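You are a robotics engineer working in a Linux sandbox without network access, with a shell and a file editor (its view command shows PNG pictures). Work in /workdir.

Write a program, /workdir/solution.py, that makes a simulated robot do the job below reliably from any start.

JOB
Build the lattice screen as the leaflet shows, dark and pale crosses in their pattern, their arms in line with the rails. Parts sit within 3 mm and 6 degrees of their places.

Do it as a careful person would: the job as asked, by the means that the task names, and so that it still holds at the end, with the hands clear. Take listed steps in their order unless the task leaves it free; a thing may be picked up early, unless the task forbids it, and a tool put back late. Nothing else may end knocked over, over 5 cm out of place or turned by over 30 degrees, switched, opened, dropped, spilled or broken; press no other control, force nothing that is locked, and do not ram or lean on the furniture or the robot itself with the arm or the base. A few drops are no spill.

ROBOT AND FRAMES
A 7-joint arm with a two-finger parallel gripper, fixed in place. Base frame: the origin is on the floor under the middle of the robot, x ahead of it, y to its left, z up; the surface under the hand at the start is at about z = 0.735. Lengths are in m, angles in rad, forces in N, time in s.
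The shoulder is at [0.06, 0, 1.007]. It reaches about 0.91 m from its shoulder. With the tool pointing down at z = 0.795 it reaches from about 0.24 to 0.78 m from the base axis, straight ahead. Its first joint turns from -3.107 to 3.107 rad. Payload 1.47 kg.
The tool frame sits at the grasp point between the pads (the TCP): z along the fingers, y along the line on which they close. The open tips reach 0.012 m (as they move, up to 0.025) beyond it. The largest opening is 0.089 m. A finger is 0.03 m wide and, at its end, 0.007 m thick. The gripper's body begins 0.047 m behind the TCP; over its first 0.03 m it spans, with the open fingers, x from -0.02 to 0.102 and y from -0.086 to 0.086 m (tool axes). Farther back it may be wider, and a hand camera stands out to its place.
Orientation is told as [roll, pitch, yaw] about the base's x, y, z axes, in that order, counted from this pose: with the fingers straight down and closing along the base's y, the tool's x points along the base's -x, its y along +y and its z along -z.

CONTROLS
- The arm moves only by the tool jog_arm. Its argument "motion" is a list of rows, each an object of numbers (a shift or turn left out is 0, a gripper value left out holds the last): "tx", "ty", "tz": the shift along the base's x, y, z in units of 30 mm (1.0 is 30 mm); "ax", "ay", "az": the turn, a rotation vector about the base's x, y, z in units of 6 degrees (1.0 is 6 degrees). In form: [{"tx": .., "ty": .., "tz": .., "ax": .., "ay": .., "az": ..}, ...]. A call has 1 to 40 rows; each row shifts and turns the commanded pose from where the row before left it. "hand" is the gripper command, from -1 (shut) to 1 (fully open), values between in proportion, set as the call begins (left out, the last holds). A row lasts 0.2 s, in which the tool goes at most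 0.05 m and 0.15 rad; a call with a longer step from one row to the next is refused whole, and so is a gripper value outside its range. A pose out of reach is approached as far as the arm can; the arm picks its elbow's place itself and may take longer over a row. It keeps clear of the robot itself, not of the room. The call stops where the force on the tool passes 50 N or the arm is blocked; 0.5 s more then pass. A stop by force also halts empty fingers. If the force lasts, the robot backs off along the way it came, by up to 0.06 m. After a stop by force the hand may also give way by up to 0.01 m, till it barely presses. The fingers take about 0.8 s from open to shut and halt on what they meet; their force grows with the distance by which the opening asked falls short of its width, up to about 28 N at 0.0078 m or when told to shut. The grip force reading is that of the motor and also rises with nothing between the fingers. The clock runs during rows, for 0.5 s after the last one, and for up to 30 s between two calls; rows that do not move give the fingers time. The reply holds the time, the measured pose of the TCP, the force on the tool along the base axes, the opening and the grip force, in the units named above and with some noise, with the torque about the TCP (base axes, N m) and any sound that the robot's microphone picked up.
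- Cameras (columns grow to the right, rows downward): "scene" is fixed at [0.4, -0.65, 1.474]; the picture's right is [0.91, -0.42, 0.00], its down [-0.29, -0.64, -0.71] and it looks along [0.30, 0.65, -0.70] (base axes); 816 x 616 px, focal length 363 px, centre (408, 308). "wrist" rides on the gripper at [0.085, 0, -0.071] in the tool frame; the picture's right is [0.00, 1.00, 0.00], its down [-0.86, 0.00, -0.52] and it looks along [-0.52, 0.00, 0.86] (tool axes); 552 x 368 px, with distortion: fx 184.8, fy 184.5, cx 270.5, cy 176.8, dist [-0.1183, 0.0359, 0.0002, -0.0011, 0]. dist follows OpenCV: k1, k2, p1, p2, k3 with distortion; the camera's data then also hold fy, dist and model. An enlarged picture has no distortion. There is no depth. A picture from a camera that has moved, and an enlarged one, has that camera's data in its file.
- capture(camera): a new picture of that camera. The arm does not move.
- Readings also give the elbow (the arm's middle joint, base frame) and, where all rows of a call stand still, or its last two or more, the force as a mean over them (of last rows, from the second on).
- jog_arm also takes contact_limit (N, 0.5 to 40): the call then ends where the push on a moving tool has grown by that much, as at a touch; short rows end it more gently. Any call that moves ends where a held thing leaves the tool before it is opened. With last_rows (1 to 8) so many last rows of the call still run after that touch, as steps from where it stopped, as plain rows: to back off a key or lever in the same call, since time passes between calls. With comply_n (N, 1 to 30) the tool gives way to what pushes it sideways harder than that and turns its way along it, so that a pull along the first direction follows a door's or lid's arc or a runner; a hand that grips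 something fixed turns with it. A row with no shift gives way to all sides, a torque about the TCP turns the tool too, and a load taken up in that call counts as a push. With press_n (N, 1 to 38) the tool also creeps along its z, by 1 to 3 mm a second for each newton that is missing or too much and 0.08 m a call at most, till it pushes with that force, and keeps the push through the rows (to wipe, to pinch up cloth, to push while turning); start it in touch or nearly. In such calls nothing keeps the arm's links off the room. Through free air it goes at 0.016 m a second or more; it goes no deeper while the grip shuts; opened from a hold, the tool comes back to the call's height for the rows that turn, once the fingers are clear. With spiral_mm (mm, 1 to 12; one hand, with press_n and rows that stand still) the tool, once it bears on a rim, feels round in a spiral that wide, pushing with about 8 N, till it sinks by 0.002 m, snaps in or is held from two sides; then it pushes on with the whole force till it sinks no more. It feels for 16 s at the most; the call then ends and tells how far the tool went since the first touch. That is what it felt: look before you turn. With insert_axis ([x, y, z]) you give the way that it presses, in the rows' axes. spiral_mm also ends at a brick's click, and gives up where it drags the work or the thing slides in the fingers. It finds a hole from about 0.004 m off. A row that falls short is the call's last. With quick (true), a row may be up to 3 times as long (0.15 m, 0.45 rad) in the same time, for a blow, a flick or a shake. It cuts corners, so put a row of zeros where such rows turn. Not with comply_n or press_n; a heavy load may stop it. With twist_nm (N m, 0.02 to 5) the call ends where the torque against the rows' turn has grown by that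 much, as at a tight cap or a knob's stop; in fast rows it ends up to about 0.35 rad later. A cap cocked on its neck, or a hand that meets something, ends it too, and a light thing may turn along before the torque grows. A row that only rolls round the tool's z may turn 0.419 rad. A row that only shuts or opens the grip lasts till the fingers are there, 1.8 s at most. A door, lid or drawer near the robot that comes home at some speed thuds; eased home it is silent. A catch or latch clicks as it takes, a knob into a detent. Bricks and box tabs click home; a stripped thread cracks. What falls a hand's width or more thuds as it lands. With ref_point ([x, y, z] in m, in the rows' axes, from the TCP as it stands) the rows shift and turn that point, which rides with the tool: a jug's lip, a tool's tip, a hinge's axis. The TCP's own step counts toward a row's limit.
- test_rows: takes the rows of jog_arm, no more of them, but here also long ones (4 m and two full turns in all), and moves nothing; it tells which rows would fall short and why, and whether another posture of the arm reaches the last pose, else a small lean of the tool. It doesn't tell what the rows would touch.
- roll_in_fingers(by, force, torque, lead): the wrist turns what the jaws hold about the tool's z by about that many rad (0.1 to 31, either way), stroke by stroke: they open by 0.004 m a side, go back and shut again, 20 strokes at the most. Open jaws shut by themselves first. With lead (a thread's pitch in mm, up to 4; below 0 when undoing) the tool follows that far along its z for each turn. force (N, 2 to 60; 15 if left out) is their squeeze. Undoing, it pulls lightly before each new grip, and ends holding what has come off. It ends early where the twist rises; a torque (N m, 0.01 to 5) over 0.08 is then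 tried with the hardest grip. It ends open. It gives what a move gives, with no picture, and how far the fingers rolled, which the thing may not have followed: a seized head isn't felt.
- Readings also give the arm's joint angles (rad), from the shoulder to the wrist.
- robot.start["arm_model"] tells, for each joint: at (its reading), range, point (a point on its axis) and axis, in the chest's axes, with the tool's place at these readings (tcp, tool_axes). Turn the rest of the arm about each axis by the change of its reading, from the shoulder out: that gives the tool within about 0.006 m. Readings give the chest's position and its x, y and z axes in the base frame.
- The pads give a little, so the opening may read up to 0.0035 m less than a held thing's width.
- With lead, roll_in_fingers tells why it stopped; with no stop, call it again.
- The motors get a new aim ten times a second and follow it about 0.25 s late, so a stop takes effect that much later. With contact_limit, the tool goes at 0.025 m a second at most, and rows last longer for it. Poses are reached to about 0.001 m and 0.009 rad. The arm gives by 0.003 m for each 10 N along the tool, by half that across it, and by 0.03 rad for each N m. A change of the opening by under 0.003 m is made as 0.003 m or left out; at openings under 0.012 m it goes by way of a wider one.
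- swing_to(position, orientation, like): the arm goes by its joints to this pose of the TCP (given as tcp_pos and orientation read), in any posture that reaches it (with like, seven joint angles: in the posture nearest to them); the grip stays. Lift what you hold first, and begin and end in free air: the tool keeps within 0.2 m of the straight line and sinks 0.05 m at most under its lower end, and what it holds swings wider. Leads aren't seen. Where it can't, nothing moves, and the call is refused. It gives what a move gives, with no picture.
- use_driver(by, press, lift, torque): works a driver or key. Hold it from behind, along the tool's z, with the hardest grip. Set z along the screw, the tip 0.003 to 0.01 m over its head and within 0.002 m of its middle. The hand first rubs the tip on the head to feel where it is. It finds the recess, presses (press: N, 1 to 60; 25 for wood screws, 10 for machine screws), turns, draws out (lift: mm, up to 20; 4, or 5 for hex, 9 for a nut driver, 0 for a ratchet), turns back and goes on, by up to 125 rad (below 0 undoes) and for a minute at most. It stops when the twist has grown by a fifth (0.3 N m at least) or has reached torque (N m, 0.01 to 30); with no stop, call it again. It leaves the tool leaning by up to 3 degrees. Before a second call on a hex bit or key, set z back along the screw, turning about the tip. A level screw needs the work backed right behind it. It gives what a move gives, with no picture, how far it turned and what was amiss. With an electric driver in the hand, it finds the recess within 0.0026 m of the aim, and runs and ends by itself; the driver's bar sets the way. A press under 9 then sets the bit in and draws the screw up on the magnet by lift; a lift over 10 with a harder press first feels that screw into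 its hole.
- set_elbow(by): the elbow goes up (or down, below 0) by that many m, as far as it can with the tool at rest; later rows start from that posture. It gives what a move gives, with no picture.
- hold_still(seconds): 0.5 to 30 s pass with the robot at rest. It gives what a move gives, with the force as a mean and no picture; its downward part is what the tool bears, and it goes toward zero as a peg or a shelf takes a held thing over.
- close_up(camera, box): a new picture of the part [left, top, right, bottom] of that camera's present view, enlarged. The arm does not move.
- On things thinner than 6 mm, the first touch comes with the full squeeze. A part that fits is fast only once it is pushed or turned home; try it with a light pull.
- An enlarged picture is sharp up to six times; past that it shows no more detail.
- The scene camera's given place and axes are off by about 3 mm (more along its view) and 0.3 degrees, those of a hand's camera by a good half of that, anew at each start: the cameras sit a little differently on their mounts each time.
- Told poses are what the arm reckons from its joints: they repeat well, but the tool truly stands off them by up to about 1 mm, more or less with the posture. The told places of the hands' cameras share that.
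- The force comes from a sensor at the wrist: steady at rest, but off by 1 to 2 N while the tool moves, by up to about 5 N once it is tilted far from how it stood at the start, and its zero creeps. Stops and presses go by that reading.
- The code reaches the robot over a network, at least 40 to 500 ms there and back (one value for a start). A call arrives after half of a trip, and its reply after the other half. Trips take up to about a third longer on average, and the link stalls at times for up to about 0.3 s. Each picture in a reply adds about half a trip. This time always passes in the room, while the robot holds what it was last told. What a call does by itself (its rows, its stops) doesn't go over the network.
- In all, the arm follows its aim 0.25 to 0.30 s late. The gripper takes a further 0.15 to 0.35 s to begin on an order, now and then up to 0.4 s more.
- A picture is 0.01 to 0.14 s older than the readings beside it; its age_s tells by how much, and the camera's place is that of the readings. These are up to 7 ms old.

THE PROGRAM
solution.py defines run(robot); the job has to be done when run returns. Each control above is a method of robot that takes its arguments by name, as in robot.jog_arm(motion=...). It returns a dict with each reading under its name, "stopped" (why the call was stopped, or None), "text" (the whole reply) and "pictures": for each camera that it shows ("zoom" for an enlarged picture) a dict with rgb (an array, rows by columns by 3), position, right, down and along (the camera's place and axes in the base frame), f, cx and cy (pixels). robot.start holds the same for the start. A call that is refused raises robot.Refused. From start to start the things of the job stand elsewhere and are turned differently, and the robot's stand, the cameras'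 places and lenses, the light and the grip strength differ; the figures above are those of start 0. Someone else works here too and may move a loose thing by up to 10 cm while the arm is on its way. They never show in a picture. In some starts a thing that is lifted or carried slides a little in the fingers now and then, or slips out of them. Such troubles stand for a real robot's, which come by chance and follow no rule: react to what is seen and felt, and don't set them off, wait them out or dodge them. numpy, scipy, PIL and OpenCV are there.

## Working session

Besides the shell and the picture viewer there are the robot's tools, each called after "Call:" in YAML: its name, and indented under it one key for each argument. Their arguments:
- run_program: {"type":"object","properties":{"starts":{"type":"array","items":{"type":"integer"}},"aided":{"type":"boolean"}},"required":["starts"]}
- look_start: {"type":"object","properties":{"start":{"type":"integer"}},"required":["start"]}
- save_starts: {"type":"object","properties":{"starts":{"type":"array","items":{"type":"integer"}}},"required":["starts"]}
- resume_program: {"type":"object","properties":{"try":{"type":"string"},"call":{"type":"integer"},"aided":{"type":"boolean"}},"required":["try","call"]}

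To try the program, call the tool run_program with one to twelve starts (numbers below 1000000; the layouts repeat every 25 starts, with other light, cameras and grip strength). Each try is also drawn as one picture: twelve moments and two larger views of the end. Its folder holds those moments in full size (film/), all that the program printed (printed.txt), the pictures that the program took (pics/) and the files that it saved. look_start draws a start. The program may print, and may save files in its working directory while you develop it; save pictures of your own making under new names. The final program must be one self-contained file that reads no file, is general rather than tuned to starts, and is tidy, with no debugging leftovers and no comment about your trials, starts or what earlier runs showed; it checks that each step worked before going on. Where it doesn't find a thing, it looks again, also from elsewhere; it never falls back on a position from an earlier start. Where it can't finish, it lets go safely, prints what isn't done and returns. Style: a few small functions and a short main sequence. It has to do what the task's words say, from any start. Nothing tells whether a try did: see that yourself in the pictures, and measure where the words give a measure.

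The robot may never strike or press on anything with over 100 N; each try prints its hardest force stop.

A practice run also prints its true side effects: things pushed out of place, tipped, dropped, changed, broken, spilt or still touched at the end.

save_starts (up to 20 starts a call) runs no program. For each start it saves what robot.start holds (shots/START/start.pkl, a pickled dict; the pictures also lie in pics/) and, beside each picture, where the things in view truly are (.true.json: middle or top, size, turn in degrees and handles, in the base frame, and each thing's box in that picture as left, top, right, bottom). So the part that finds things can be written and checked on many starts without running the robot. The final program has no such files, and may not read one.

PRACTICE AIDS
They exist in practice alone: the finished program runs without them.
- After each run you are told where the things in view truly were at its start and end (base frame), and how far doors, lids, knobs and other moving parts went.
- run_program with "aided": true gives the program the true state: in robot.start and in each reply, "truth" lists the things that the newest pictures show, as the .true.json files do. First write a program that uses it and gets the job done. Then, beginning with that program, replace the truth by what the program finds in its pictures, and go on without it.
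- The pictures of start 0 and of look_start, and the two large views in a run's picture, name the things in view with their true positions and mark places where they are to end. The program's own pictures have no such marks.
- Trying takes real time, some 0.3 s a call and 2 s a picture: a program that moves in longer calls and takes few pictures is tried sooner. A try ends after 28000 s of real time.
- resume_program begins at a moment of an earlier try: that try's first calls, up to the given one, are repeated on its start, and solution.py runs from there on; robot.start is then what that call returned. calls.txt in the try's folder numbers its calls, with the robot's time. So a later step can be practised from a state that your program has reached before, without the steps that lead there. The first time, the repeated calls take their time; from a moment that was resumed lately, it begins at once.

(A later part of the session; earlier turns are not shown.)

Call:
run_program:
  starts: [13,38,39,1012,2010,2017]

```text
start 13: the program ran to its end; ended at 1398 s after 711 calls; force stops 0; side effects: none; picture: runs/025_start13/film.png
truly, at the start (base frame, m): dark turned cross middle [0.146, 0.688, 0.762], turned -32.0 degrees; pale turned cross middle [0.301, 0.436, 0.778], turned 92.0 degrees; pale turned cross middle [0.267, 0.319, 0.778], turned 111.0 degrees; dark turned cross middle [0.085, 0.544, 0.778], turned -110.0 degrees; lattice rail middle [0.178, 0.701, 0.753], turned -45.0 degrees; pale turned cross middle [0.52, 0.151, 0.778], turned -77.0 degrees; dark turned cross middle [-0.003, 0.781, 0.745], turned -127.0 degrees; dark turned cross middle [0.183, 0.415, 0.778], turned -17.0 degrees; pale turned cross middle [0.257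, 0.402, 0.778], turned 140.0 degrees; lattice rail middle [0.249, 0.774, 0.753], turned -42.0 degrees; dark turned cross middle [0.266, 0.502, 0.778], turned 134.0 degrees; pale turned cross middle [0.699, 0.34, 0.778], turned -147.0 degrees; pale turned cross middle [0.386, 0.378, 0.778], turned 147.0 degrees; dark turned cross middle [0.085, 0.798, 0.769], turned -156.0 degrees; lattice rail middle [0.552, 0.296, 0.753], turned -44.0 degrees; arched crest middle [0.581, 0.362, 0.768], turned -34.0 degrees
truly, at the end (base frame, m): dark turned cross middle [0.419, 0.461, 0.804], turned 135.0 degrees; pale turned cross middle [0.383, 0.497, 0.804], turned 135.0 degrees; pale turned cross middle [0.348, 0.532, 0.944], turned 135.0 degrees; dark turned cross middle [0.383, 0.497, 0.874], turned -45.0 degrees; lattice rail middle [0.366, 0.515, 0.839], turned -45.0 degrees; pale turned cross middle [0.419, 0.462, 0.874], turned -45.0 degrees; dark turned cross middle [0.418, 0.461, 0.944], turned 135.0 degrees; dark turned cross middle [0.348, 0.532, 0.874], turned -45.0 degrees; pale turned cross middle [0.312, 0.568, 0.874], turned 135.0 degrees; lattice rail middle [0.365, 0.515, 0.979], turned -45.0 degrees; dark turned cross middle [0.313, 0.567, 0.804], turned 135.0 degrees; pale turned cross middle [0.383, 0.497, 0.944], turned -45.0 degrees; pale turned cross middle [0.348, 0.532, 0.804], turned 135.0 degrees; dark turned cross middle [0.312, 0.568, 0.944], turned 135.0 degrees; lattice rail middle [0.365, 0.515, 0.909], turned -45.0 degrees; arched crest middle [0.365, 0.515, 1.004], turned -45.0 degrees
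The screen is built.

start 38: the program ran to its end; ended at 1618 s after 735 calls; force stops 0; side effects: none; picture: runs/025_start38/film.png
truly, at the start (base frame, m): dark turned cross middle [0.146, 0.688, 0.762], turned -32.0 degrees; pale turned cross middle [0.301, 0.436, 0.778], turned 92.0 degrees; pale turned cross middle [0.267, 0.319, 0.778], turned 111.0 degrees; dark turned cross middle [0.085, 0.544, 0.778], turned -110.0 degrees; lattice rail middle [0.178, 0.701, 0.753], turned -45.0 degrees; pale turned cross middle [0.52, 0.151, 0.778], turned -77.0 degrees; dark turned cross middle [-0.003, 0.781, 0.745], turned -127.0 degrees; dark turned cross middle [0.183, 0.415, 0.778], turned -17.0 degrees; pale turned cross middle [0.257, 0.402, 0.778], turned 140.0 degrees; lattice rail middle [0.25, 0.774, 0.753], turned -42.0 degrees; dark turned cross middle [0.266, 0.502, 0.778], turned 134.0 degrees; pale turned cross middle [0.699, 0.339, 0.778], turned -147.0 degrees; pale turned cross middle [0.386, 0.378, 0.778], turned 147.0 degrees; dark turned cross middle [0.085, 0.798, 0.769], turned -156.0 degrees; lattice rail middle [0.552, 0.296, 0.753], turned -44.0 degrees; arched crest middle [0.581, 0.362, 0.768], turned -34.0 degrees
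truly, at the end (base frame, m): dark turned cross middle [0.419, 0.461, 0.804], turned -45.0 degrees; pale turned cross middle [0.383, 0.497, 0.804], turned 135.0 degrees; pale turned cross middle [0.348, 0.532, 0.944], turned 135.0 degrees; dark turned cross middle [0.348, 0.532, 0.874], turned -45.0 degrees; lattice rail middle [0.366, 0.514, 0.839], turned -45.0 degrees; pale turned cross middle [0.419, 0.461, 0.874], turned -45.0 degrees; dark turned cross middle [0.419, 0.462, 0.944], turned 135.0 degrees; dark turned cross middle [0.383, 0.497, 0.874], turned -45.0 degrees; pale turned cross middle [0.313, 0.568, 0.874], turned 135.0 degrees; lattice rail middle [0.366, 0.514, 0.979], turned -45.0 degrees; dark turned cross middle [0.312, 0.567, 0.804], turned 135.0 degrees; pale turned cross middle [0.383, 0.497, 0.944], turned 135.0 degrees; pale turned cross middle [0.348, 0.532, 0.804], turned 135.0 degrees; dark turned cross middle [0.312, 0.567, 0.944], turned 135.0 degrees; lattice rail middle [0.366, 0.514, 0.909], turned -45.0 degrees; arched crest middle [0.366, 0.515, 1.004], turned -45.0 degrees
The screen is built.

start 39: the program ran to its end; ended at 1608 s after 710 calls; force stops 0; side effects: none; picture: runs/025_start39/film.png
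truly, at the start (base frame, m): dark turned cross middle [0.209, 0.536, 0.778], turned 39.0 degrees; pale turned cross middle [0.638, 0.0, 0.778], turned -36.0 degrees; pale turned cross middle [0.549, 0.05, 0.778], turned -78.0 degrees; dark turned cross middle [0.259, 0.467, 0.762], turned 135.0 degrees; lattice rail middle [0.27, 0.603, 0.753], turned 137.0 degrees; pale turned cross middle [0.537, 0.233, 0.778], turned -54.0 degrees; dark turned cross middle [0.193, 0.394, 0.778], turned 106.0 degrees; dark turned cross middle [0.344, 0.359, 0.778], turned 140.0 degrees; pale turned cross middle [0.67, 0.118, 0.778], turned 94.0 degrees; lattice rail middle [0.404, 0.574, 0.753], turned -45.0 degrees; dark turned cross middle [0.456, 0.244, 0.778], turned 164.0 degrees; pale turned cross middle [0.884, 0.177, 0.778], turned 120.0 degrees; pale turned cross middle [0.624, 0.185, 0.778], turned -41.0 degrees; dark turned cross middle [0.286, 0.504, 0.778], turned -57.0 degrees; lattice rail middle [0.837, 0.088, 0.753], turned 139.0 degrees; arched crest middle [0.75, 0.243, 0.772], turned 24.0 degrees
truly, at the end (base frame, m): dark turned cross middle [0.524, 0.355, 0.874], turned -45.0 degrees; pale turned cross middle [0.489, 0.391, 0.874], turned -45.0 degrees; pale turned cross middle [0.595, 0.285, 0.874], turned -45.0 degrees; dark turned cross middle [0.595, 0.285, 0.944], turned -45.0 degrees; lattice rail middle [0.542, 0.338, 0.909], turned 135.0 degrees; pale turned cross middle [0.525, 0.355, 0.804], turned -45.0 degrees; dark turned cross middle [0.56, 0.32, 0.874], turned 135.0 degrees; dark turned cross middle [0.595, 0.284, 0.804], turned 136.0 degrees; pale turned cross middle [0.56, 0.32, 0.804], turned 135.0 degrees; lattice rail middle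 [0.542, 0.338, 0.839], turned -45.0 degrees; dark turned cross middle [0.489, 0.391, 0.804], turned 135.0 degrees; pale turned cross middle [0.56, 0.32, 0.944], turned 135.0 degrees; pale turned cross middle [0.524, 0.356, 0.944], turned -45.0 degrees; dark turned cross middle [0.489, 0.391, 0.944], turned -44.0 degrees; lattice rail middle [0.542, 0.338, 0.979], turned 135.0 degrees; arched crest middle [0.542, 0.338, 1.004], turned -45.0 degrees
The screen is built.

start 1012: the program ran to its end; ended at 2008 s after 1159 calls; force stops 0; side effects: none; picture: runs/025_start1012/film.png
truly, at the start (base frame, m): dark turned cross middle [0.117, 0.603, 0.778], turned -48.0 degrees; pale turned cross middle [0.241, 0.309, 0.754], turned -99.0 degrees; pale turned cross middle [0.387, 0.246, 0.778], turned -147.0 degrees; dark turned cross middle [-0.104, 0.663, 0.778], turned 110.0 degrees; lattice rail middle [0.107, 0.701, 0.753], turned -45.0 degrees; pale turned cross middle [0.457, 0.137, 0.778], turned 140.0 degrees; dark turned cross middle [0.01, 0.707, 0.778], turned -65.0 degrees; dark turned cross middle [0.188, 0.477, 0.778], turned -92.0 degrees; pale turned cross middle [0.745, 0.331, 0.745], turned 63.0 degrees; lattice rail middle [0.157, 0.751, 0.753], turned -45.0 degrees; dark turned cross middle [-0.043, 0.606, 0.778], turned 122.0 degrees; pale turned cross middle [0.32, 0.336, 0.778], turned -26.0 degrees; pale turned cross middle [0.194, 0.359, 0.754], turned -134.0 degrees; dark turned cross middle [-0.008, 0.564, 0.778], turned -124.0 degrees; lattice rail middle [0.558, 0.212, 0.752], turned -68.0 degrees; arched crest middle [0.586, 0.419, 0.768], turned 88.0 degrees
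truly, at the end (base frame, m): dark turned cross middle [0.348, 0.461, 0.804], turned -45.0 degrees; pale turned cross middle [0.242, 0.568, 0.874], turned -45.0 degrees; pale turned cross middle [0.348, 0.461, 0.874], turned 135.0 degrees; dark turned cross middle [0.348, 0.461, 0.944], turned 135.0 degrees; lattice rail middle [0.295, 0.514, 0.839], turned -45.0 degrees; pale turned cross middle [0.312, 0.497, 0.944], turned 135.0 degrees; dark turned cross middle [0.242, 0.567, 0.944], turned -45.0 degrees; dark turned cross middle [0.242, 0.567, 0.804], turned -46.0 degrees; pale turned cross middle [0.277, 0.532, 0.944], turned -45.0 degrees; lattice rail middle [0.295, 0.514, 0.979], turned -45.0 degrees; dark turned cross middle [0.277, 0.532, 0.874], turned 135.0 degrees; pale turned cross middle [0.312, 0.496, 0.804], turned -45.0 degrees; pale turned cross middle [0.277, 0.532, 0.804], turned -45.0 degrees; dark turned cross middle [0.312, 0.497, 0.874], turned -45.0 degrees; lattice rail middle [0.295, 0.514, 0.909], turned -45.0 degrees; arched crest middle [0.295, 0.514, 1.004], turned 135.0 degrees
Looking again: experiment
Looking again: experiment
Looking again: experiment
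Looking again: experiment
The screen is built.

start 2010: the program ran to its end; ended at 2200 s after 1116 calls; force stops 0; side effects: none; picture: runs/025_start2010/film.png
truly, at the start (base frame, m): dark turned cross middle [0.24, 0.481, 0.778], turned -81.0 degrees; pale turned cross middle [0.546, 0.048, 0.778], turned 39.0 degrees; pale turned cross middle [0.443, 0.085, 0.778], turned 104.0 degrees; dark turned cross middle [0.195, 0.325, 0.778], turned 170.0 degrees; lattice rail middle [0.213, 0.595, 0.753], turned -45.0 degrees; pale turned cross middle [0.312, 0.33, 0.778], turned -148.0 degrees; dark turned cross middle [0.273, 0.262, 0.778], turned -62.0 degrees; dark turned cross middle [0.336, 0.281, 0.778], turned 48.0 degrees; pale turned cross middle [0.491, 0.054, 0.778], turned 41.0 degrees; lattice rail middle [0.263, 0.645, 0.753], turned -45.0 degrees; dark turned cross middle [0.084, 0.61, 0.778], turned -98.0 degrees; pale turned cross middle [0.546, 0.191, 0.778], turned 140.0 degrees; pale turned cross middle [0.495, 0.144, 0.778], turned 143.0 degrees; dark turned cross middle [0.016, 0.554, 0.778], turned 84.0 degrees; lattice rail middle [0.588, 0.221, 0.753], turned -45.0 degrees; arched crest middle [0.653, 0.265, 0.772], turned -115.0 degrees
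truly, at the end (base frame, m): dark turned cross middle [0.348, 0.461, 0.804], turned -45.0 degrees; pale turned cross middle [0.383, 0.426, 0.944], turned -45.0 degrees; pale turned cross middle [0.383, 0.426, 0.804], turned 135.0 degrees; dark turned cross middle [0.454, 0.355, 0.804], turned 135.0 degrees; lattice rail middle [0.401, 0.408, 0.839], turned -45.0 degrees; pale turned cross middle [0.454, 0.355, 0.874], turned 135.0 degrees; dark turned cross middle [0.348, 0.462, 0.944], turned -45.0 degrees; dark turned cross middle [0.454, 0.355, 0.944], turned 135.0 degrees; pale turned cross middle [0.419, 0.39, 0.944], turned -45.0 degrees; lattice rail middle [0.401, 0.408, 0.909], turned -45.0 degrees; dark turned cross middle [0.383, 0.426, 0.874], turned -45.0 degrees; pale turned cross middle [0.418, 0.39, 0.804], turned 136.0 degrees; pale turned cross middle [0.348, 0.462, 0.874], turned 135.0 degrees; dark turned cross middle [0.419, 0.391, 0.874], turned 135.0 degrees; lattice rail middle [0.401, 0.408, 0.979], turned -46.0 degrees; arched crest middle [0.401, 0.408, 1.004], turned -45.0 degrees
Looking again: the finial is not in the fingers
Looking again: no finial can be taken
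The screen is built.

start 2017: the program ran to its end; ended at 3758 s after 2252 calls; force stops 0; side effects: none; picture: runs/025_start2017/film.png
truly, at the start (base frame, m): dark turned cross middle [0.262, 0.403, 0.778], turned 152.0 degrees; pale turned cross middle [0.396, 0.396, 0.778], turned -170.0 degrees; pale turned cross middle [0.467, 0.209, 0.778], turned -143.0 degrees; dark turned cross middle [0.046, 0.651, 0.745], turned 15.0 degrees; lattice rail middle [0.213, 0.716, 0.753], turned -60.0 degrees; pale turned cross middle [0.599, 0.094, 0.778], turned 116.0 degrees; dark turned cross middle [0.226, 0.552, 0.778], turned -121.0 degrees; dark turned cross middle [0.304, 0.446, 0.778], turned -153.0 degrees; pale turned cross middle [0.479, 0.311, 0.778], turned 117.0 degrees; lattice rail middle [0.319, 0.803, 0.753], turned -179.0 degrees; dark turned cross middle [0.332, 0.4, 0.778], turned -127.0 degrees; pale turned cross middle [0.39, 0.286, 0.778], turned 130.0 degrees; pale turned cross middle [0.635, 0.235, 0.778], turned -47.0 degrees; dark turned cross middle [0.362, 0.612, 0.778], turned -139.0 degrees; lattice rail middle [0.659, 0.291, 0.753], turned -45.0 degrees; arched crest middle [0.658, 0.353, 0.768], turned 127.0 degrees
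truly, at the end (base frame, m): dark turned cross middle [0.418, 0.532, 0.944], turned 135.0 degrees; pale turned cross middle [0.454, 0.497, 0.804], turned 135.0 degrees; pale turned cross middle [0.489, 0.461, 0.804], turned 135.0 degrees; dark turned cross middle [0.525, 0.426, 0.944], turned 135.0 degrees; lattice rail middle [0.472, 0.479, 0.909], turned -45.0 degrees; dark turned cross middle [0.525, 0.426, 0.804], turned -45.0 degrees; pale turned cross middle [0.489, 0.461, 0.944], turned 135.0 degrees; lattice rail middle [0.472, 0.479, 0.979], turned 135.0 degrees; pale turned cross middle [0.454, 0.496, 0.944], turned 135.0 degrees; pale turned cross middle [0.418, 0.532, 0.874], turned -45.0 degrees; dark turned cross middle [0.418, 0.532, 0.804], turned 135.0 degrees; lattice rail middle [0.472, 0.479, 0.839], turned -45.0 degrees; arched crest middle [0.507, 0.544, 0.768], turned 135.0 degrees; turned finial middle [0.524, 0.306, 0.77], turned 112.0 degrees; turned finial middle [0.682, 0.203, 0.766], turned 40.0 degrees
Looking again: the cross is not where it was
Looking again: no crest can be taken
Looking again: no crest can be taken
Looking again: no crest can be taken
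Looking again: no crest can be taken
Looking again: no crest can be taken
Looking again: no crest can be taken
Looking again: no crest can be taken
Looking again: no crest can be taken
Not done: crest, finial, finial
```

```bash
cd /workdir; ls; wc -l src/*; tail -60 runs/025_start2017/log.txt
```

```text
a.txt
b.txt
build.sh
caught.py
dbg0.png
dbg1.png
dbg10.png
dbg3.png
dbg6.png
drops
edit.py
exp1.py
exp2.py
exp_lib.py
final.py
found0.pkl
found1.pkl
found10.pkl
found11.pkl
found2.pkl
found3.pkl
found4.pkl
found5.pkl
found7.pkl
found8.pkl
found9.pkl
lay0.pkl
lay1.pkl
lay10.pkl
lay12.pkl
lay13.pkl
lay14.pkl
lay15.pkl
lay16.pkl
lay17.pkl
lay2.pkl
lay3.pkl
lay5.pkl
lay6.pkl
lay8.pkl
lay9.pkl
lib0.py
lib1.py
log.txt
m.png
m2.png
mont.py
moved.py
pics
runs
shots
show_true.py
sim.py
sol_dev.py
sol_final.py
solution.py
src
src_v1
src_v10
src_v2
src_v3
src_v4
src_v5
src_v6
src_v7
src_v8
src_v9
start0
summ.sh
t1.py
t2.py
t8.py
t_1004.py
t_13.py
t_183.py
t_35.py
t_42.py
t_42b.py
t_board.py
t_c1.py
t_cal.py
t_cal2.py
t_cov.py
t_crest.py
t_d15.py
t_dbg.py
t_drift.py
t_drop.py
t_e.py
t_far.py
t_fin.py
t_fin2.py
t_fin3.py
t_fin4.py
t_find.py
t_fit.py
t_hand.py
t_held.py
t_held2.py
t_held_set.py
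t_insp.py
t_l15.py
t_lc.py
t_mast.py
t_move.py
t_pics.py
t_pinch.py
t_r10.py
t_r2.py
t_ready.py
t_replay.py
t_res.py
t_roll.py
t_s3.py
t_s3b.py
t_s5.py
t_s5b.py
t_scan.py
t_see.py
t_shape.py
t_star.py
t_star2.py
t_starts.py
t_w.py
ut.py
  284 src/a_geometry.py
  242 src/b_vision.py
  144 src/c_arm.py
  166 src/d_find.py
  275 src/e_plan.py
  692 src/f_build.py
   49 src/z_dev.py
 1852 total
1996     3621.9 [0.1379, 0.4432, 1.0201] [-0.002, 0.004, 2.185] F [-0.2, 0.4, 0.4] gap 0.0887 j 0.408 2.321 None
1996 swivel [-0.43 -0.01  0.41 -0.    0.04  0.   -0.04] [ 1.4  -0.09  0.    1.99 -0.    1.24  2.36] 0.001 True
1996     3623.1 [0.1382, 0.443, 1.02] [-0.002, 0.004, 2.185] F [-0.2, 0.0, -0.1] gap 0.0887 j 0.056 2.351 None
1996 swung [-0.  -0.2  0.  -2.1 -3.9  3.3]
1996     3624.1 [0.1382, 0.443, 1.0202] [-0.002, 0.002, 2.185] F [0.0, 0.1, 0.2] gap 0.0887 j 0.058 2.351 None
1997     3626.8 [0.0126, 0.4476, 1.0202] [-0.002, 0.003, 2.462] F [0.0, 0.1, -0.1] gap 0.0887 j 0.225 2.34 None
1997 swivel [-0.23 -0.    0.22 -0.    0.02  0.   -0.02] [ 1.68 -0.09  0.    1.99 -0.    1.24  2.36] 0.0 True
1997     3628.0 [0.0131, 0.4475, 1.0201] [-0.002, 0.003, 2.461] F [-0.1, 0.1, -0.3] gap 0.0887 j 0.058 2.354 None
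1997 swung [ 0.  -0.   0.1 -0.3 -3.6  0.1]
1997     3629.2 [0.0131, 0.4475, 1.0202] [-0.002, 0.003, 2.461] F [-0.1, 0.2, -0.2] gap 0.0887 j 0.059 2.354 None
1997 refine finial 0.63 [ 0.  -0.1  0.6] [-0.1 -0.   0.1] fit247
1997 refine finial 0.5 [ 0.   0.1 -0.9] [-0.2  0.4  0.1] fit248
2049 missing ['crest']
2049     3660.7 [0.0131, 0.4475, 1.0202] [-0.002, 0.003, 2.461] F [0.0, 0.1, -0.2] gap 0.0887 j 0.059 2.354 None
2049     3664.5 [-0.0174, 0.5249, 1.0198] [0.002, 0.0, -2.228] F [0.0, 0.5, 0.5] gap 0.0887 j -0.009 0.805 None
2049     3667.8 [-0.0439, 0.5907, 1.0201] [0.002, -0.002, -0.873] F [0.1, 0.1, 0.2] gap 0.0887 j 0.187 -0.475 None
2049 swivel [-0.13  0.01  0.19 -0.   -0.08  0.    0.05] [ 1.75  0.44  0.    1.3   0.    1.4  -0.52] 0.001 True
2049     3668.9 [-0.0438, 0.5906, 1.0202] [0.002, -0.002, -0.874] F [-0.4, 0.1, -0.4] gap 0.0887 j 0.054 -0.508 None
2049 swung [ 0.3 -0.3  0.2 -0.2 -2.8 -1.3]
2049     3669.8 [-0.0438, 0.5906, 1.0202] [0.002, -0.002, -0.874] F [-0.4, 0.0, -0.4] gap 0.0887 j 0.056 -0.508 None
2049     3672.8 [0.1229, 0.5969, 1.0201] [0.0, 0.0, -1.154] F [0.0, 0.4, -0.2] gap 0.0887 j -0.023 -0.529 None
2049     3673.7 [0.1226, 0.5969, 1.0202] [0.0, 0.0, -1.152] F [-0.2, 0.6, -0.1] gap 0.0887 j -0.023 -0.529 None
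2050     3676.7 [0.2843, 0.5564, 1.02] [0.0, 0.0, -1.43] F [-0.7, 0.5, 0.2] gap 0.0887 j -0.162 -0.565 None
2050     3677.6 [0.2847, 0.5563, 1.0202] [0.0, 0.0, -1.428] F [-0.6, 0.3, 0.2] gap 0.0887 j -0.162 -0.567 None
2050     3680.5 [0.4294, 0.4731, 1.0201] [0.001, -0.001, -1.714] F [-0.2, 0.3, 0.2] gap 0.0887 j -0.246 -0.581 None
2050     3681.4 [0.429, 0.4733, 1.0202] [0.001, -0.001, -1.714] F [-0.1, 0.3, 0.1] gap 0.0887 j -0.246 -0.581 None
2051     3684.5 [0.5455, 0.3533, 1.0198] [0.0, -0.002, -1.991] F [-0.1, -0.1, 0.6] gap 0.0887 j -0.38 -0.618 None
2051     3685.4 [0.5452, 0.3535, 1.0198] [0.001, -0.002, -1.991] F [-0.2, 0.0, 0.3] gap 0.0887 j -0.38 -0.618 None
2051     3688.3 [0.6239, 0.2051, 1.0201] [0.0, 0.0, -2.271] F [-0.1, 0.3, 0.1] gap 0.0887 j -0.506 -0.653 None
2051 swivel [ 0.36  0.04 -0.51 -0.    0.23  0.02 -0.13] [ 0.35  0.44  0.    1.3   0.    1.4  -0.52] 0.007 True
2051     3689.9 [0.6243, 0.2054, 1.02] [-0.002, -0.003, -2.269] F [0.1, -0.3, 0.1] gap 0.0887 j 0.002 -0.522 None
2051 swung [ 0.4  0.2  0.  -1.   3.5 -0.1]
2051     3690.8 [0.6242, 0.2053, 1.0198] [-0.002, -0.003, -2.269] F [0.0, 0.1, 0.1] gap 0.0887 j 0.0 -0.524 None
2051     3693.8 [0.6588, 0.042, 1.0201] [-0.002, 0.002, -2.55] F [-0.5, 0.2, 0.0] gap 0.0887 j -0.105 -0.548 None
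2051     3694.7 [0.6587, 0.0421, 1.0203] [-0.002, 0.002, -2.55] F [-0.5, 0.2, 0.1] gap 0.0887 j -0.105 -0.55 None
2052     3698.2 [0.6604, 0.0001, 1.0203] [-0.002, 0.002, 2.618] F [-0.2, 0.0, 0.4] gap 0.0887 j -0.272 0.454 None
2052     3699.2 [0.6604, 0.0001, 1.0203] [-0.002, 0.002, 2.62] F [-0.2, 0.0, 0.4] gap 0.0887 j -0.272 0.452 None
2052     3702.2 [0.637, 0.1656, 1.0197] [-0.002, 0.0, 2.896] F [-0.4, 0.5, 0.1] gap 0.0887 j -0.148 0.487 None
2052     3703.1 [0.637, 0.1652, 1.0197] [-0.002, 0.0, 2.896] F [-0.3, 0.5, 0.2] gap 0.0887 j -0.148 0.487 None
2052     3706.0 [0.5691, 0.318, 1.0205] [0.002, -0.002, -3.105] F [0.0, 0.2, 0.3] gap 0.0887 j -0.024 0.515 None
2052     3706.9 [0.5692, 0.3179, 1.0204] [0.0, -0.002, -3.105] F [-0.2, 0.2, 0.0] gap 0.0887 j -0.024 0.515 None
2053     3710.0 [0.4618, 0.4454, 1.0202] [0.002, -0.003, -2.828] F [0.0, 0.2, 0.3] gap 0.0887 j 0.096 0.546 None
2053     3710.9 [0.4617, 0.4456, 1.0202] [0.002, -0.003, -2.828] F [-0.1, 0.1, 0.3] gap 0.0887 j 0.096 0.546 None
2053     3714.0 [0.3235, 0.5397, 1.02] [0.004, 0.0, -2.545] F [0.1, 0.1, 0.1] gap 0.0887 j 0.216 0.576 None
2053     3714.9 [0.3238, 0.5393, 1.02] [0.002, 0.0, -2.547] F [-0.1, 0.2, 0.1] gap 0.0887 j 0.216 0.576 None
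2054     3717.8 [0.1644, 0.5909, 1.0201] [0.003, -0.002, -2.269] F [-0.3, 0.4, -0.1] gap 0.0887 j 0.335 0.609 None
2054     3718.7 [0.1644, 0.5909, 1.0201] [0.002, -0.002, -2.269] F [-0.2, 0.2, -0.2] gap 0.0887 j 0.335 0.609 None
2054     3721.8 [-0.0028, 0.5965, 1.02] [0.002, 0.0, -1.991] F [-0.4, 0.1, 0.2] gap 0.0887 j 0.396 0.628 None
2054 swivel [-0.28  0.03  0.4  -0.   -0.18  0.01  0.1 ] [1.68 0.44 0.   1.3  0.   1.4  0.52] 0.004 True
2054     3723.1 [-0.0026, 0.597, 1.0204] [0.0, 0.0, -1.993] F [-0.4, 0.2, 0.3] gap 0.0887 j 0.042 0.538 None
2054 swung [ 0.   0.3  0.4 -0.   0.  -3.3]
2054     3724.0 [-0.0028, 0.5969, 1.02] [0.0, 0.0, -1.993] F [-0.2, 0.3, 0.3] gap 0.0887 j 0.045 0.538 None
2054 refine finial 0.5 [-0.1 -0.   0.7] [ 0.3  0.2 -0.2] fit249
2054 refine finial 0.6 [ 0.1  0.  -0.2] [-0.4 -1.2  0.1] fit250
2136 missing ['crest']
2136 lay251
2136 /workdir/runs/025_start2017 858 MB
2136 MISHAP no crest can be taken 
2136     3756.4 [-0.0027, 0.5969, 1.0501] [0.0, 0.0, -1.993] F [-0.2, 0.0, 0.1] gap 0.0887 j 0.051 0.539 None
2136     3757.7 [-0.0028, 0.5971, 1.0706] [0.0, 0.0, -1.991] F [0.0, 0.3, -0.1] gap 0.0887 j 0.054 0.539 None
```

```bash
cd /workdir; cat src/e_plan.py
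```

```text
# ---------------------------------------------------------------- planning

APPROACH, RETREAT, HOVER = 55 * MM, 45 * MM, 26 * MM


class Relief:
    """The height of all that stands on the table, swollen by a range of safety margins."""

    CELL, CORNER, CELLS = 2 * MM, -0.5, 800
    MARGINS = np.array([0, 2, 4, 8, 14, 22]) * MM
    LINK = 70 * MM

    def __init__(self, things, table):
        height = np.full((self.CELLS, self.CELLS), table, np.float32)
        for thing in things:
            points = thing.points
            np.maximum.at(height, self.cells(points), points[:, 2].astype(np.float32))
        layers = []
        for wider, margin in zip(np.diff(np.r_[self.MARGINS, self.LINK]), np.r_[self.MARGINS[1:], self.LINK]):
            width = 2 * round(wider / self.CELL) + 1
            height = cv2.dilate(height, cv2.getStructuringElement(cv2.MORPH_ELLIPSE, (width, width)))
            layers.append(height + np.float32(0.75 * margin))
        self.layers, self.for_links = np.dstack(layers[:-1]), layers[-1]

    def cells(self, points):
        cells = np.clip((points[..., :2] - self.CORNER) / self.CELL, 0, self.CELLS - 1).astype(int)
        return cells[..., 0], cells[..., 1]

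    def margin(self, points):
        """For each set of points, the widest of the margins that it keeps."""
        kept = (points[..., 2:] > self.layers[self.cells(points)]).all(axis=-2)
        return self.MARGINS[kept.sum(axis=-1)]

    def margin_at(self, poses, points):
        return self.margin(points @ poses[..., :3, :3].swapaxes(-1, -2) + poses[..., None, :3, 3])

    def admits(self, linkage, tools, wrist=2.7):
        """Joint angles for the tool poses, and whether the arm gets there with its links clear."""
        angles, reached = linkage.solve(tools)
        joints = linkage.forward(angles)[1]
        ends = np.stack([joints[:, 6], backed(tools, 0.26)[:, :3, 3], joints[:, 5], joints[:, 3]], axis=1)
        points = np.linspace(ends[:, :-1], ends[:, 1:], 12)
        clear = (points[..., 2] > self.for_links[self.cells(points)]).all(axis=(0, 2))
        return angles, reached & clear & (abs(angles[:, 6]) < wrist)


@dataclass
class Grasp:
    """A way to hold a part: the tool's pose in the part's frame before and after the fingers shut."""
    tool: np.ndarray
    hold: np.ndarray
    width: float
    opening: float
    cost: float
    firm: bool
    rolled: bool

    @property
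    def shut(self):
        """The opening to ask for; fingers that miss a wide part must not sweep on into other things."""
        return self.width - 12 * MM if self.width > 30 * MM else 0


def grasp(kind, width, touch, turn, lean, pitch, roll, depth, aside):
    """The fingers close on the point touch, depth from their tips and aside of their middle.

    With lean they take a part that lies on its side. With roll they come at a slant to
    its faces, to reach farther, and the part tips as they shut. In mm and degrees.
    """
    tip = fingertip(width * MM) / MM
    base = pose(np.array(touch) * MM, turn * DEG * Z) @ pose(turn=lean * DEG * X) @ pose(turn=pitch * DEG * Y)
    tool, hold = (base @ pose(turn=angle * DEG * X) @ DOWN @ pose((aside * MM, 0, (depth - tip) * MM))
                  for angle in (roll, 0))
    x, y, z = apply(inverse(tool), SHAPES[kind].points).T / MM
    gripped, passed = y[(abs(x) < 15.5) & (z < tip + 0.5)], y[(abs(x) < 17) & (z < tip + 2)]
    if ((z < -43) & (x > -65)).any() or (not roll and np.ptp(gripped) > width + 0.3):
        return None
    middle = (gripped.min() + gripped.max()) / 2 if roll else 0
    opening = 2 * np.ceil(abs(passed - middle).max() + 6)
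    central = not (touch[0] or aside or (kind == "cross" and turn % 180 + touch[2]))
    firm = central and not (lean or roll) and abs(pitch) <= 30 and depth >= 3
    cost = (abs(pitch) + 3 * abs(roll) + abs(touch[0]) / 3 + abs(aside) - 3 * depth + opening / 2) / 30
    return Grasp(tool @ pose(middle * MM * Y), hold, width * MM, opening * MM, cost + (not firm), firm, bool(roll))


@functools.cache
def grasps(kind):
    """All the ways to hold a part of this kind."""
    middle, sides, around, none, lying = [(0, 0, 0)], (0, 180), range(0, 360, 15), [0], (-90, 90)
    pitches, steep = range(-45, 46, 15), range(-90, 91, 15)
    corners = [(9, 0), (4, 0), (6, 9), (6, -9), (4, 10), (4, -10), (3, 11.5), (3, -11.5)]
    # width, then the choices of touch, turn, lean, pitch, roll and (depth, aside)
    options = {
        "cross": [(20.3, middle, sides, none, pitches, none, [(9, 0)]),
                  (48, middle, (90, 270), none, steep, none, corners[:6]),
                  (68, middle, around, lying, none, none, corners[1:]),
                  (16, [(0, 0, 24.5)], around, none, steep, none, corners)],
        "finial": [(20, [(0, 0, 5.6)], around, none, range(-135, 136, 15), none, corners),
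                   (44, middle, around, lying, none, none, corners[1:])],
        "rail": [(26, [(x, 0, 0) for x in (0, -40, 40, -75, 75)], sides, none, pitches, (0, -8, 8, -15, 15, -20, 20),
                  [(5, 0), (3, 0), (0, 0), (0, 8), (0, -8), (-2, 8), (-2, -8), (-4, 0)]),
                 (18, [(x, 0, 0) for x in (0, -50, 50)], sides, lying, (0, -15, 15), (0, -15, 15), [(-5, 0)])],
        "crest": [(14, [(0, 0, 0), (-22, 0, -2), (22, 0, -2)], sides, none, pitches, range(-30, 31, 10),
                   [(12, 0), (7, 0)]),
                  (14, middle, sides, none, pitches, none, [(-11, 0)]),
                  (40, [(0, 0, 4)], sides, lying, pitches, none, [(4, 0), (0, 0), (-3, 0)])],
    }[kind]
    found = (grasp(kind, width, *choice[:-1], *choice[-1])
             for width, *choices in options for choice in itertools.product(*choices))
    return sorted(filter(None, found), key=lambda way: way.cost)


def pinch(thing, tips):
    """The makeshift grasp with the middle of the fingertips at this pose, if the pads find a hold there."""
    x, y, z = apply(inverse(tips), thing.points).T / MM
    inner, gripped, passed = ((abs(x) < half) & (z < deep) for half, deep in ((12, -2.5), (15, 0), (17, 2)))
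    if not inner.any():
        return None
    low, high = y[gripped].min(), y[gripped].max()
    width, middle = round(high - low), (low + high) / 2
    wedge = max(high - y[inner].max(), y[inner].min() - low)
    one, other = (np.c_[x, z][gripped & (abs(y - side) < 0.5)] for side in (low, high))
    skew = np.linalg.norm(one[:, None] - other, axis=2).min() / (width + 1)
    opening = 2 * np.ceil(abs(y[passed] - middle).max() + 4)
    if wedge > 1 or skew > 0.4 or width < 7 or opening > 88:
        return None
    tool = inverse(thing.pose) @ tips @ pose((0, middle * MM, -fingertip(width * MM)))
    cost = 2 + wedge + 4 * skew + np.linalg.norm(tool[:3, 3]) / (30 * MM)
    return Grasp(tool, tool, width * MM, opening * MM, cost, firm=False, rolled=False)


def pinches(thing, count=25000):
    """Makeshift grasps from above, drawn at random, for a part that lies where none of the usual ones fits."""
    random = np.random.default_rng(len(thing.pinches))
    turns = Rotation.from_euler("ZXY", random.uniform(-1, 1, (count, 3)) * (180, 25, 55), degrees=True)
    tips = pose(random.choice(thing.points, count), turns.as_rotvec()) @ DOWN
    tips = tips @ pose(random.uniform((-12, 0, 2.5), (12, 0, 7), (count, 3)) * MM)
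    return tuple(filter(None, (pinch(thing, place) for place in tips)))


def retakes(kind, rest):
    """The best two ways to take a part that rests like this on a flat top, to set it upright if that can be."""
    floor = apply(rest, SHAPES[kind].skin)[:, 2].min()
    way = next(way for way in sorted(grasps(kind), key=lambda way: way.hold[2, 2] > -0.7)
               if (rest @ way.tool)[2, 2] < -0.7
               and apply(rest @ way.tool, hand_points(way.opening))[:, 2].min() > floor + 3.5 * MM)
    return [(way.tool @ pose(turn=turn * Z), way.opening) for turn in (0, np.pi)]


def alike(kind, where):
    """The poses in which the part looks the same, as far as its grasps don't cover them."""
    return [where, where @ pose(turn=np.pi * X)] if kind in ("cross", "rail") else [where]


def strain(tools, angles):
    """How awkward these tool poses are."""
    wrung = np.maximum(abs(angles[:, [4, 6]]) - (1.2, 2), 0).sum(axis=1)
    return slant(tools) + 2 * wrung + np.maximum(0.9 - angles[:, 3], 0) + np.maximum(0.4 - angles[:, 5], 0)


def crowding(margin):
    return np.interp(margin / MM, (2, 4, 8, 14), (1.2, 0.6, 0.2, 0))


def same_grip(one, other):
    """Whether two tool poses put the fingers in much the same places."""
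    return np.linalg.norm((one - other)[:3, 3]) < 20 * MM and abs(one[:3, 1] @ other[:3, 1]) > 0.95


def points_down(top_rows):
    """Whether a tool points down enough for its height, by the third rows of its poses."""
    return top_rows[..., 2] < np.where(top_rows[..., 3] < TABLE + 0.24, -0.45, 0.1)


def workable(linkage, relief, tools, back):
    """The strain of each tool pose; infinite if the arm can't take it or back off from it."""
    steep = np.flatnonzero(points_down(tools[:, 2]))
    costs = np.full(len(tools), np.inf)
    if len(steep):
        angles, admitted = relief.admits(linkage, tools[steep])
        admitted &= relief.admits(linkage, backed(tools[steep], back))[1]
        costs[steep[admitted]] = strain(tools[steep], angles)[admitted]
    return costs


def leeway(relief, tool, way):
    """The margin that the open hand keeps on its way to and from this pose; none if it can't shut there."""
    path = np.array([backed(tool, back * MM) for back in (0, 6, 12, 20, 30, 42)])
    shuts = way.rolled or relief.margin_at(tool, hand_points(way.width)) > 0
    return shuts * relief.margin_at(path, hand_points(way.opening)).min()


def pickups(linkage, relief, thing, firm, goals=None):
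    """Yields the ways to take the thing that might serve the goals: cost, margin, its pose and the grasp."""
    ends = np.array([where[2] for _, where in goals]) if goals else None
    options = [(where, way) for way in (*grasps(thing.kind), *thing.pinches) for where in alike(thing.kind, thing.pose)
               if (way.firm or not firm) and points_down(where[2] @ way.tool)
               and (not goals or points_down(ends @ way.hold).any())
               and relief.margin_at(where @ way.tool, hand_points(way.opening)[::12]) > 0]
    tools = np.reshape([where @ way.tool for where, way in options], (-1, 4, 4))
    costs = workable(linkage, relief, tools, APPROACH) + [way.cost for _, way in options]
    for i in np.argsort(costs, kind="stable"):
        margin = costs[i] < np.inf and leeway(relief, tools[i], options[i][1])
        if margin:
            yield costs[i], margin, *options[i]


def delivery(linkage, relief, goals, tool_in_part, way):
    """The best of the (cost, pose) goals for a part that is held like this, or None."""
    tools = np.array([where for _, where in goals]) @ tool_in_part
    costs = workable(linkage, relief, tools, RETREAT) + [cost for cost, _ in goals]
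    best = None
    for i in np.argsort(costs):
        if costs[i] == np.inf or (best and costs[i] > best[0]):
            break
        margin, above = leeway(relief, tools[i], way), nudged(tools[i], HOVER * Z)
        if margin > 0 and relief.admits(linkage, above[None])[1][0]:
            best = min(best or (np.inf,), (costs[i] + crowding(margin), goals[i][1]), key=lambda goal: goal[0])
    return best


def sweep(linkage, ends, corners, pace, turning):
    """Tool poses through the corners (x, y, z, share of the turn) between two sets of joint angles."""
    swing = abs(ends[1] - ends[0]) @ (0.5, 0.3, 0.3, 0.3, 0.5, 0.5, 1)
    steps = []
    for a, b in zip(corners, corners[1:]):
        count = int(np.ceil(max(np.linalg.norm(b[:3] - a[:3]) / pace, (b[3] - a[3]) * swing / turning)))
        steps += [*np.linspace(a, b, count + 1)[1:], b]
    steps = np.array(steps)
    tools = linkage.forward(ends[0] + steps[:, 3:] * (ends[1] - ends[0]))[0]
    tools[:, :3, 3] = steps[:, :3]
    return tools


def ways_between(start, goal, detours, cruise):
    """Lists of corners from one place to another: short and low ones first, yet above cruise if they can be."""
    ways = {}
    for rise, lift, drop, detour in itertools.product((0, 15, 30, 50, 80, 120, 170, 230, 300), (0, 50, 500),
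                                                      (0, 30, 500), [None, *itertools.product(detours, (0.5, 0, 1))]):
        height = min(start[2], goal[2]) + rise * MM
        first, last = (p + np.clip(height - p[2], 0, up * MM) * Z for p, up in ((start, lift), (goal, drop)))
        middle = [(*first, 0), *([(*detour[0][:2], height, detour[1])] if detour else []), (*last, 1)]
        corners = np.array([(*start, 0), *middle, (*goal, 1)])
        corners = corners[np.r_[True, np.abs(np.diff(corners, axis=0)).max(axis=1) > 1e-7]]
        length = np.linalg.norm(np.diff(corners[:, :3], axis=0), axis=1).sum()
        low = min(corner[2] for corner in middle) < cruise and np.linalg.norm((goal - start)[:2]) > 0.02
        ways[corners.tobytes()] = (length + 0.5 * corners[:, 2].max() + 0.01 * len(corners) + 0.5 * low, corners)
    return [corners for _, corners in sorted(ways.values(), key=lambda way: way[0])]


def route(linkage, relief, start, goal, body, detours, cruise):
    """Rows of tool poses that take the body's points clear of everything to the goal, or None."""
    ends = linkage.solve(np.array([start, goal]))[0]
    margins = relief.margin_at(np.array([start, goal]), body)
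    ways = ways_between(start[:3, 3], goal[:3, 3], detours, cruise)
    best, fewest = None, 16     # from the edge of the arm's reach, the first few steps may have to be strained
    for wish, corners in itertools.product((22 * MM, 8 * MM), ways):
        tools = sweep(linkage, ends, corners, 8 * MM, 0.06)
        needs = [wish]
        for end, margin in zip((start, goal), margins):
            aside = np.linalg.norm(tools[:, :2, 3] - end[:2, 3], axis=1)
            turned = np.linalg.norm(tools[:, :3, :3] - end[:3, :3], axis=(1, 2))
            needs.append(margin + 0.3 * aside + 0.02 * turned)
        need = functools.reduce(np.minimum, needs)
        need = Relief.MARGINS[np.searchsorted(Relief.MARGINS, need + 1e-6) - 1]
        if all((relief.margin_at(tools[::skip], body) >= need[::skip]).all() for skip in (8, 1)):
            angles, admitted = relief.admits(linkage, tools, wrist=3)
            strained = np.flatnonzero(~admitted).max(initial=0)
            if strained < fewest and (abs(np.diff(angles[:, 6])) < 1).all():
                best, fewest = corners, strained
            if fewest < 2:
                break
    return None if best is None else [*sweep(linkage, ends, best, 30 * MM, 0.13)[:-1], goal]
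```

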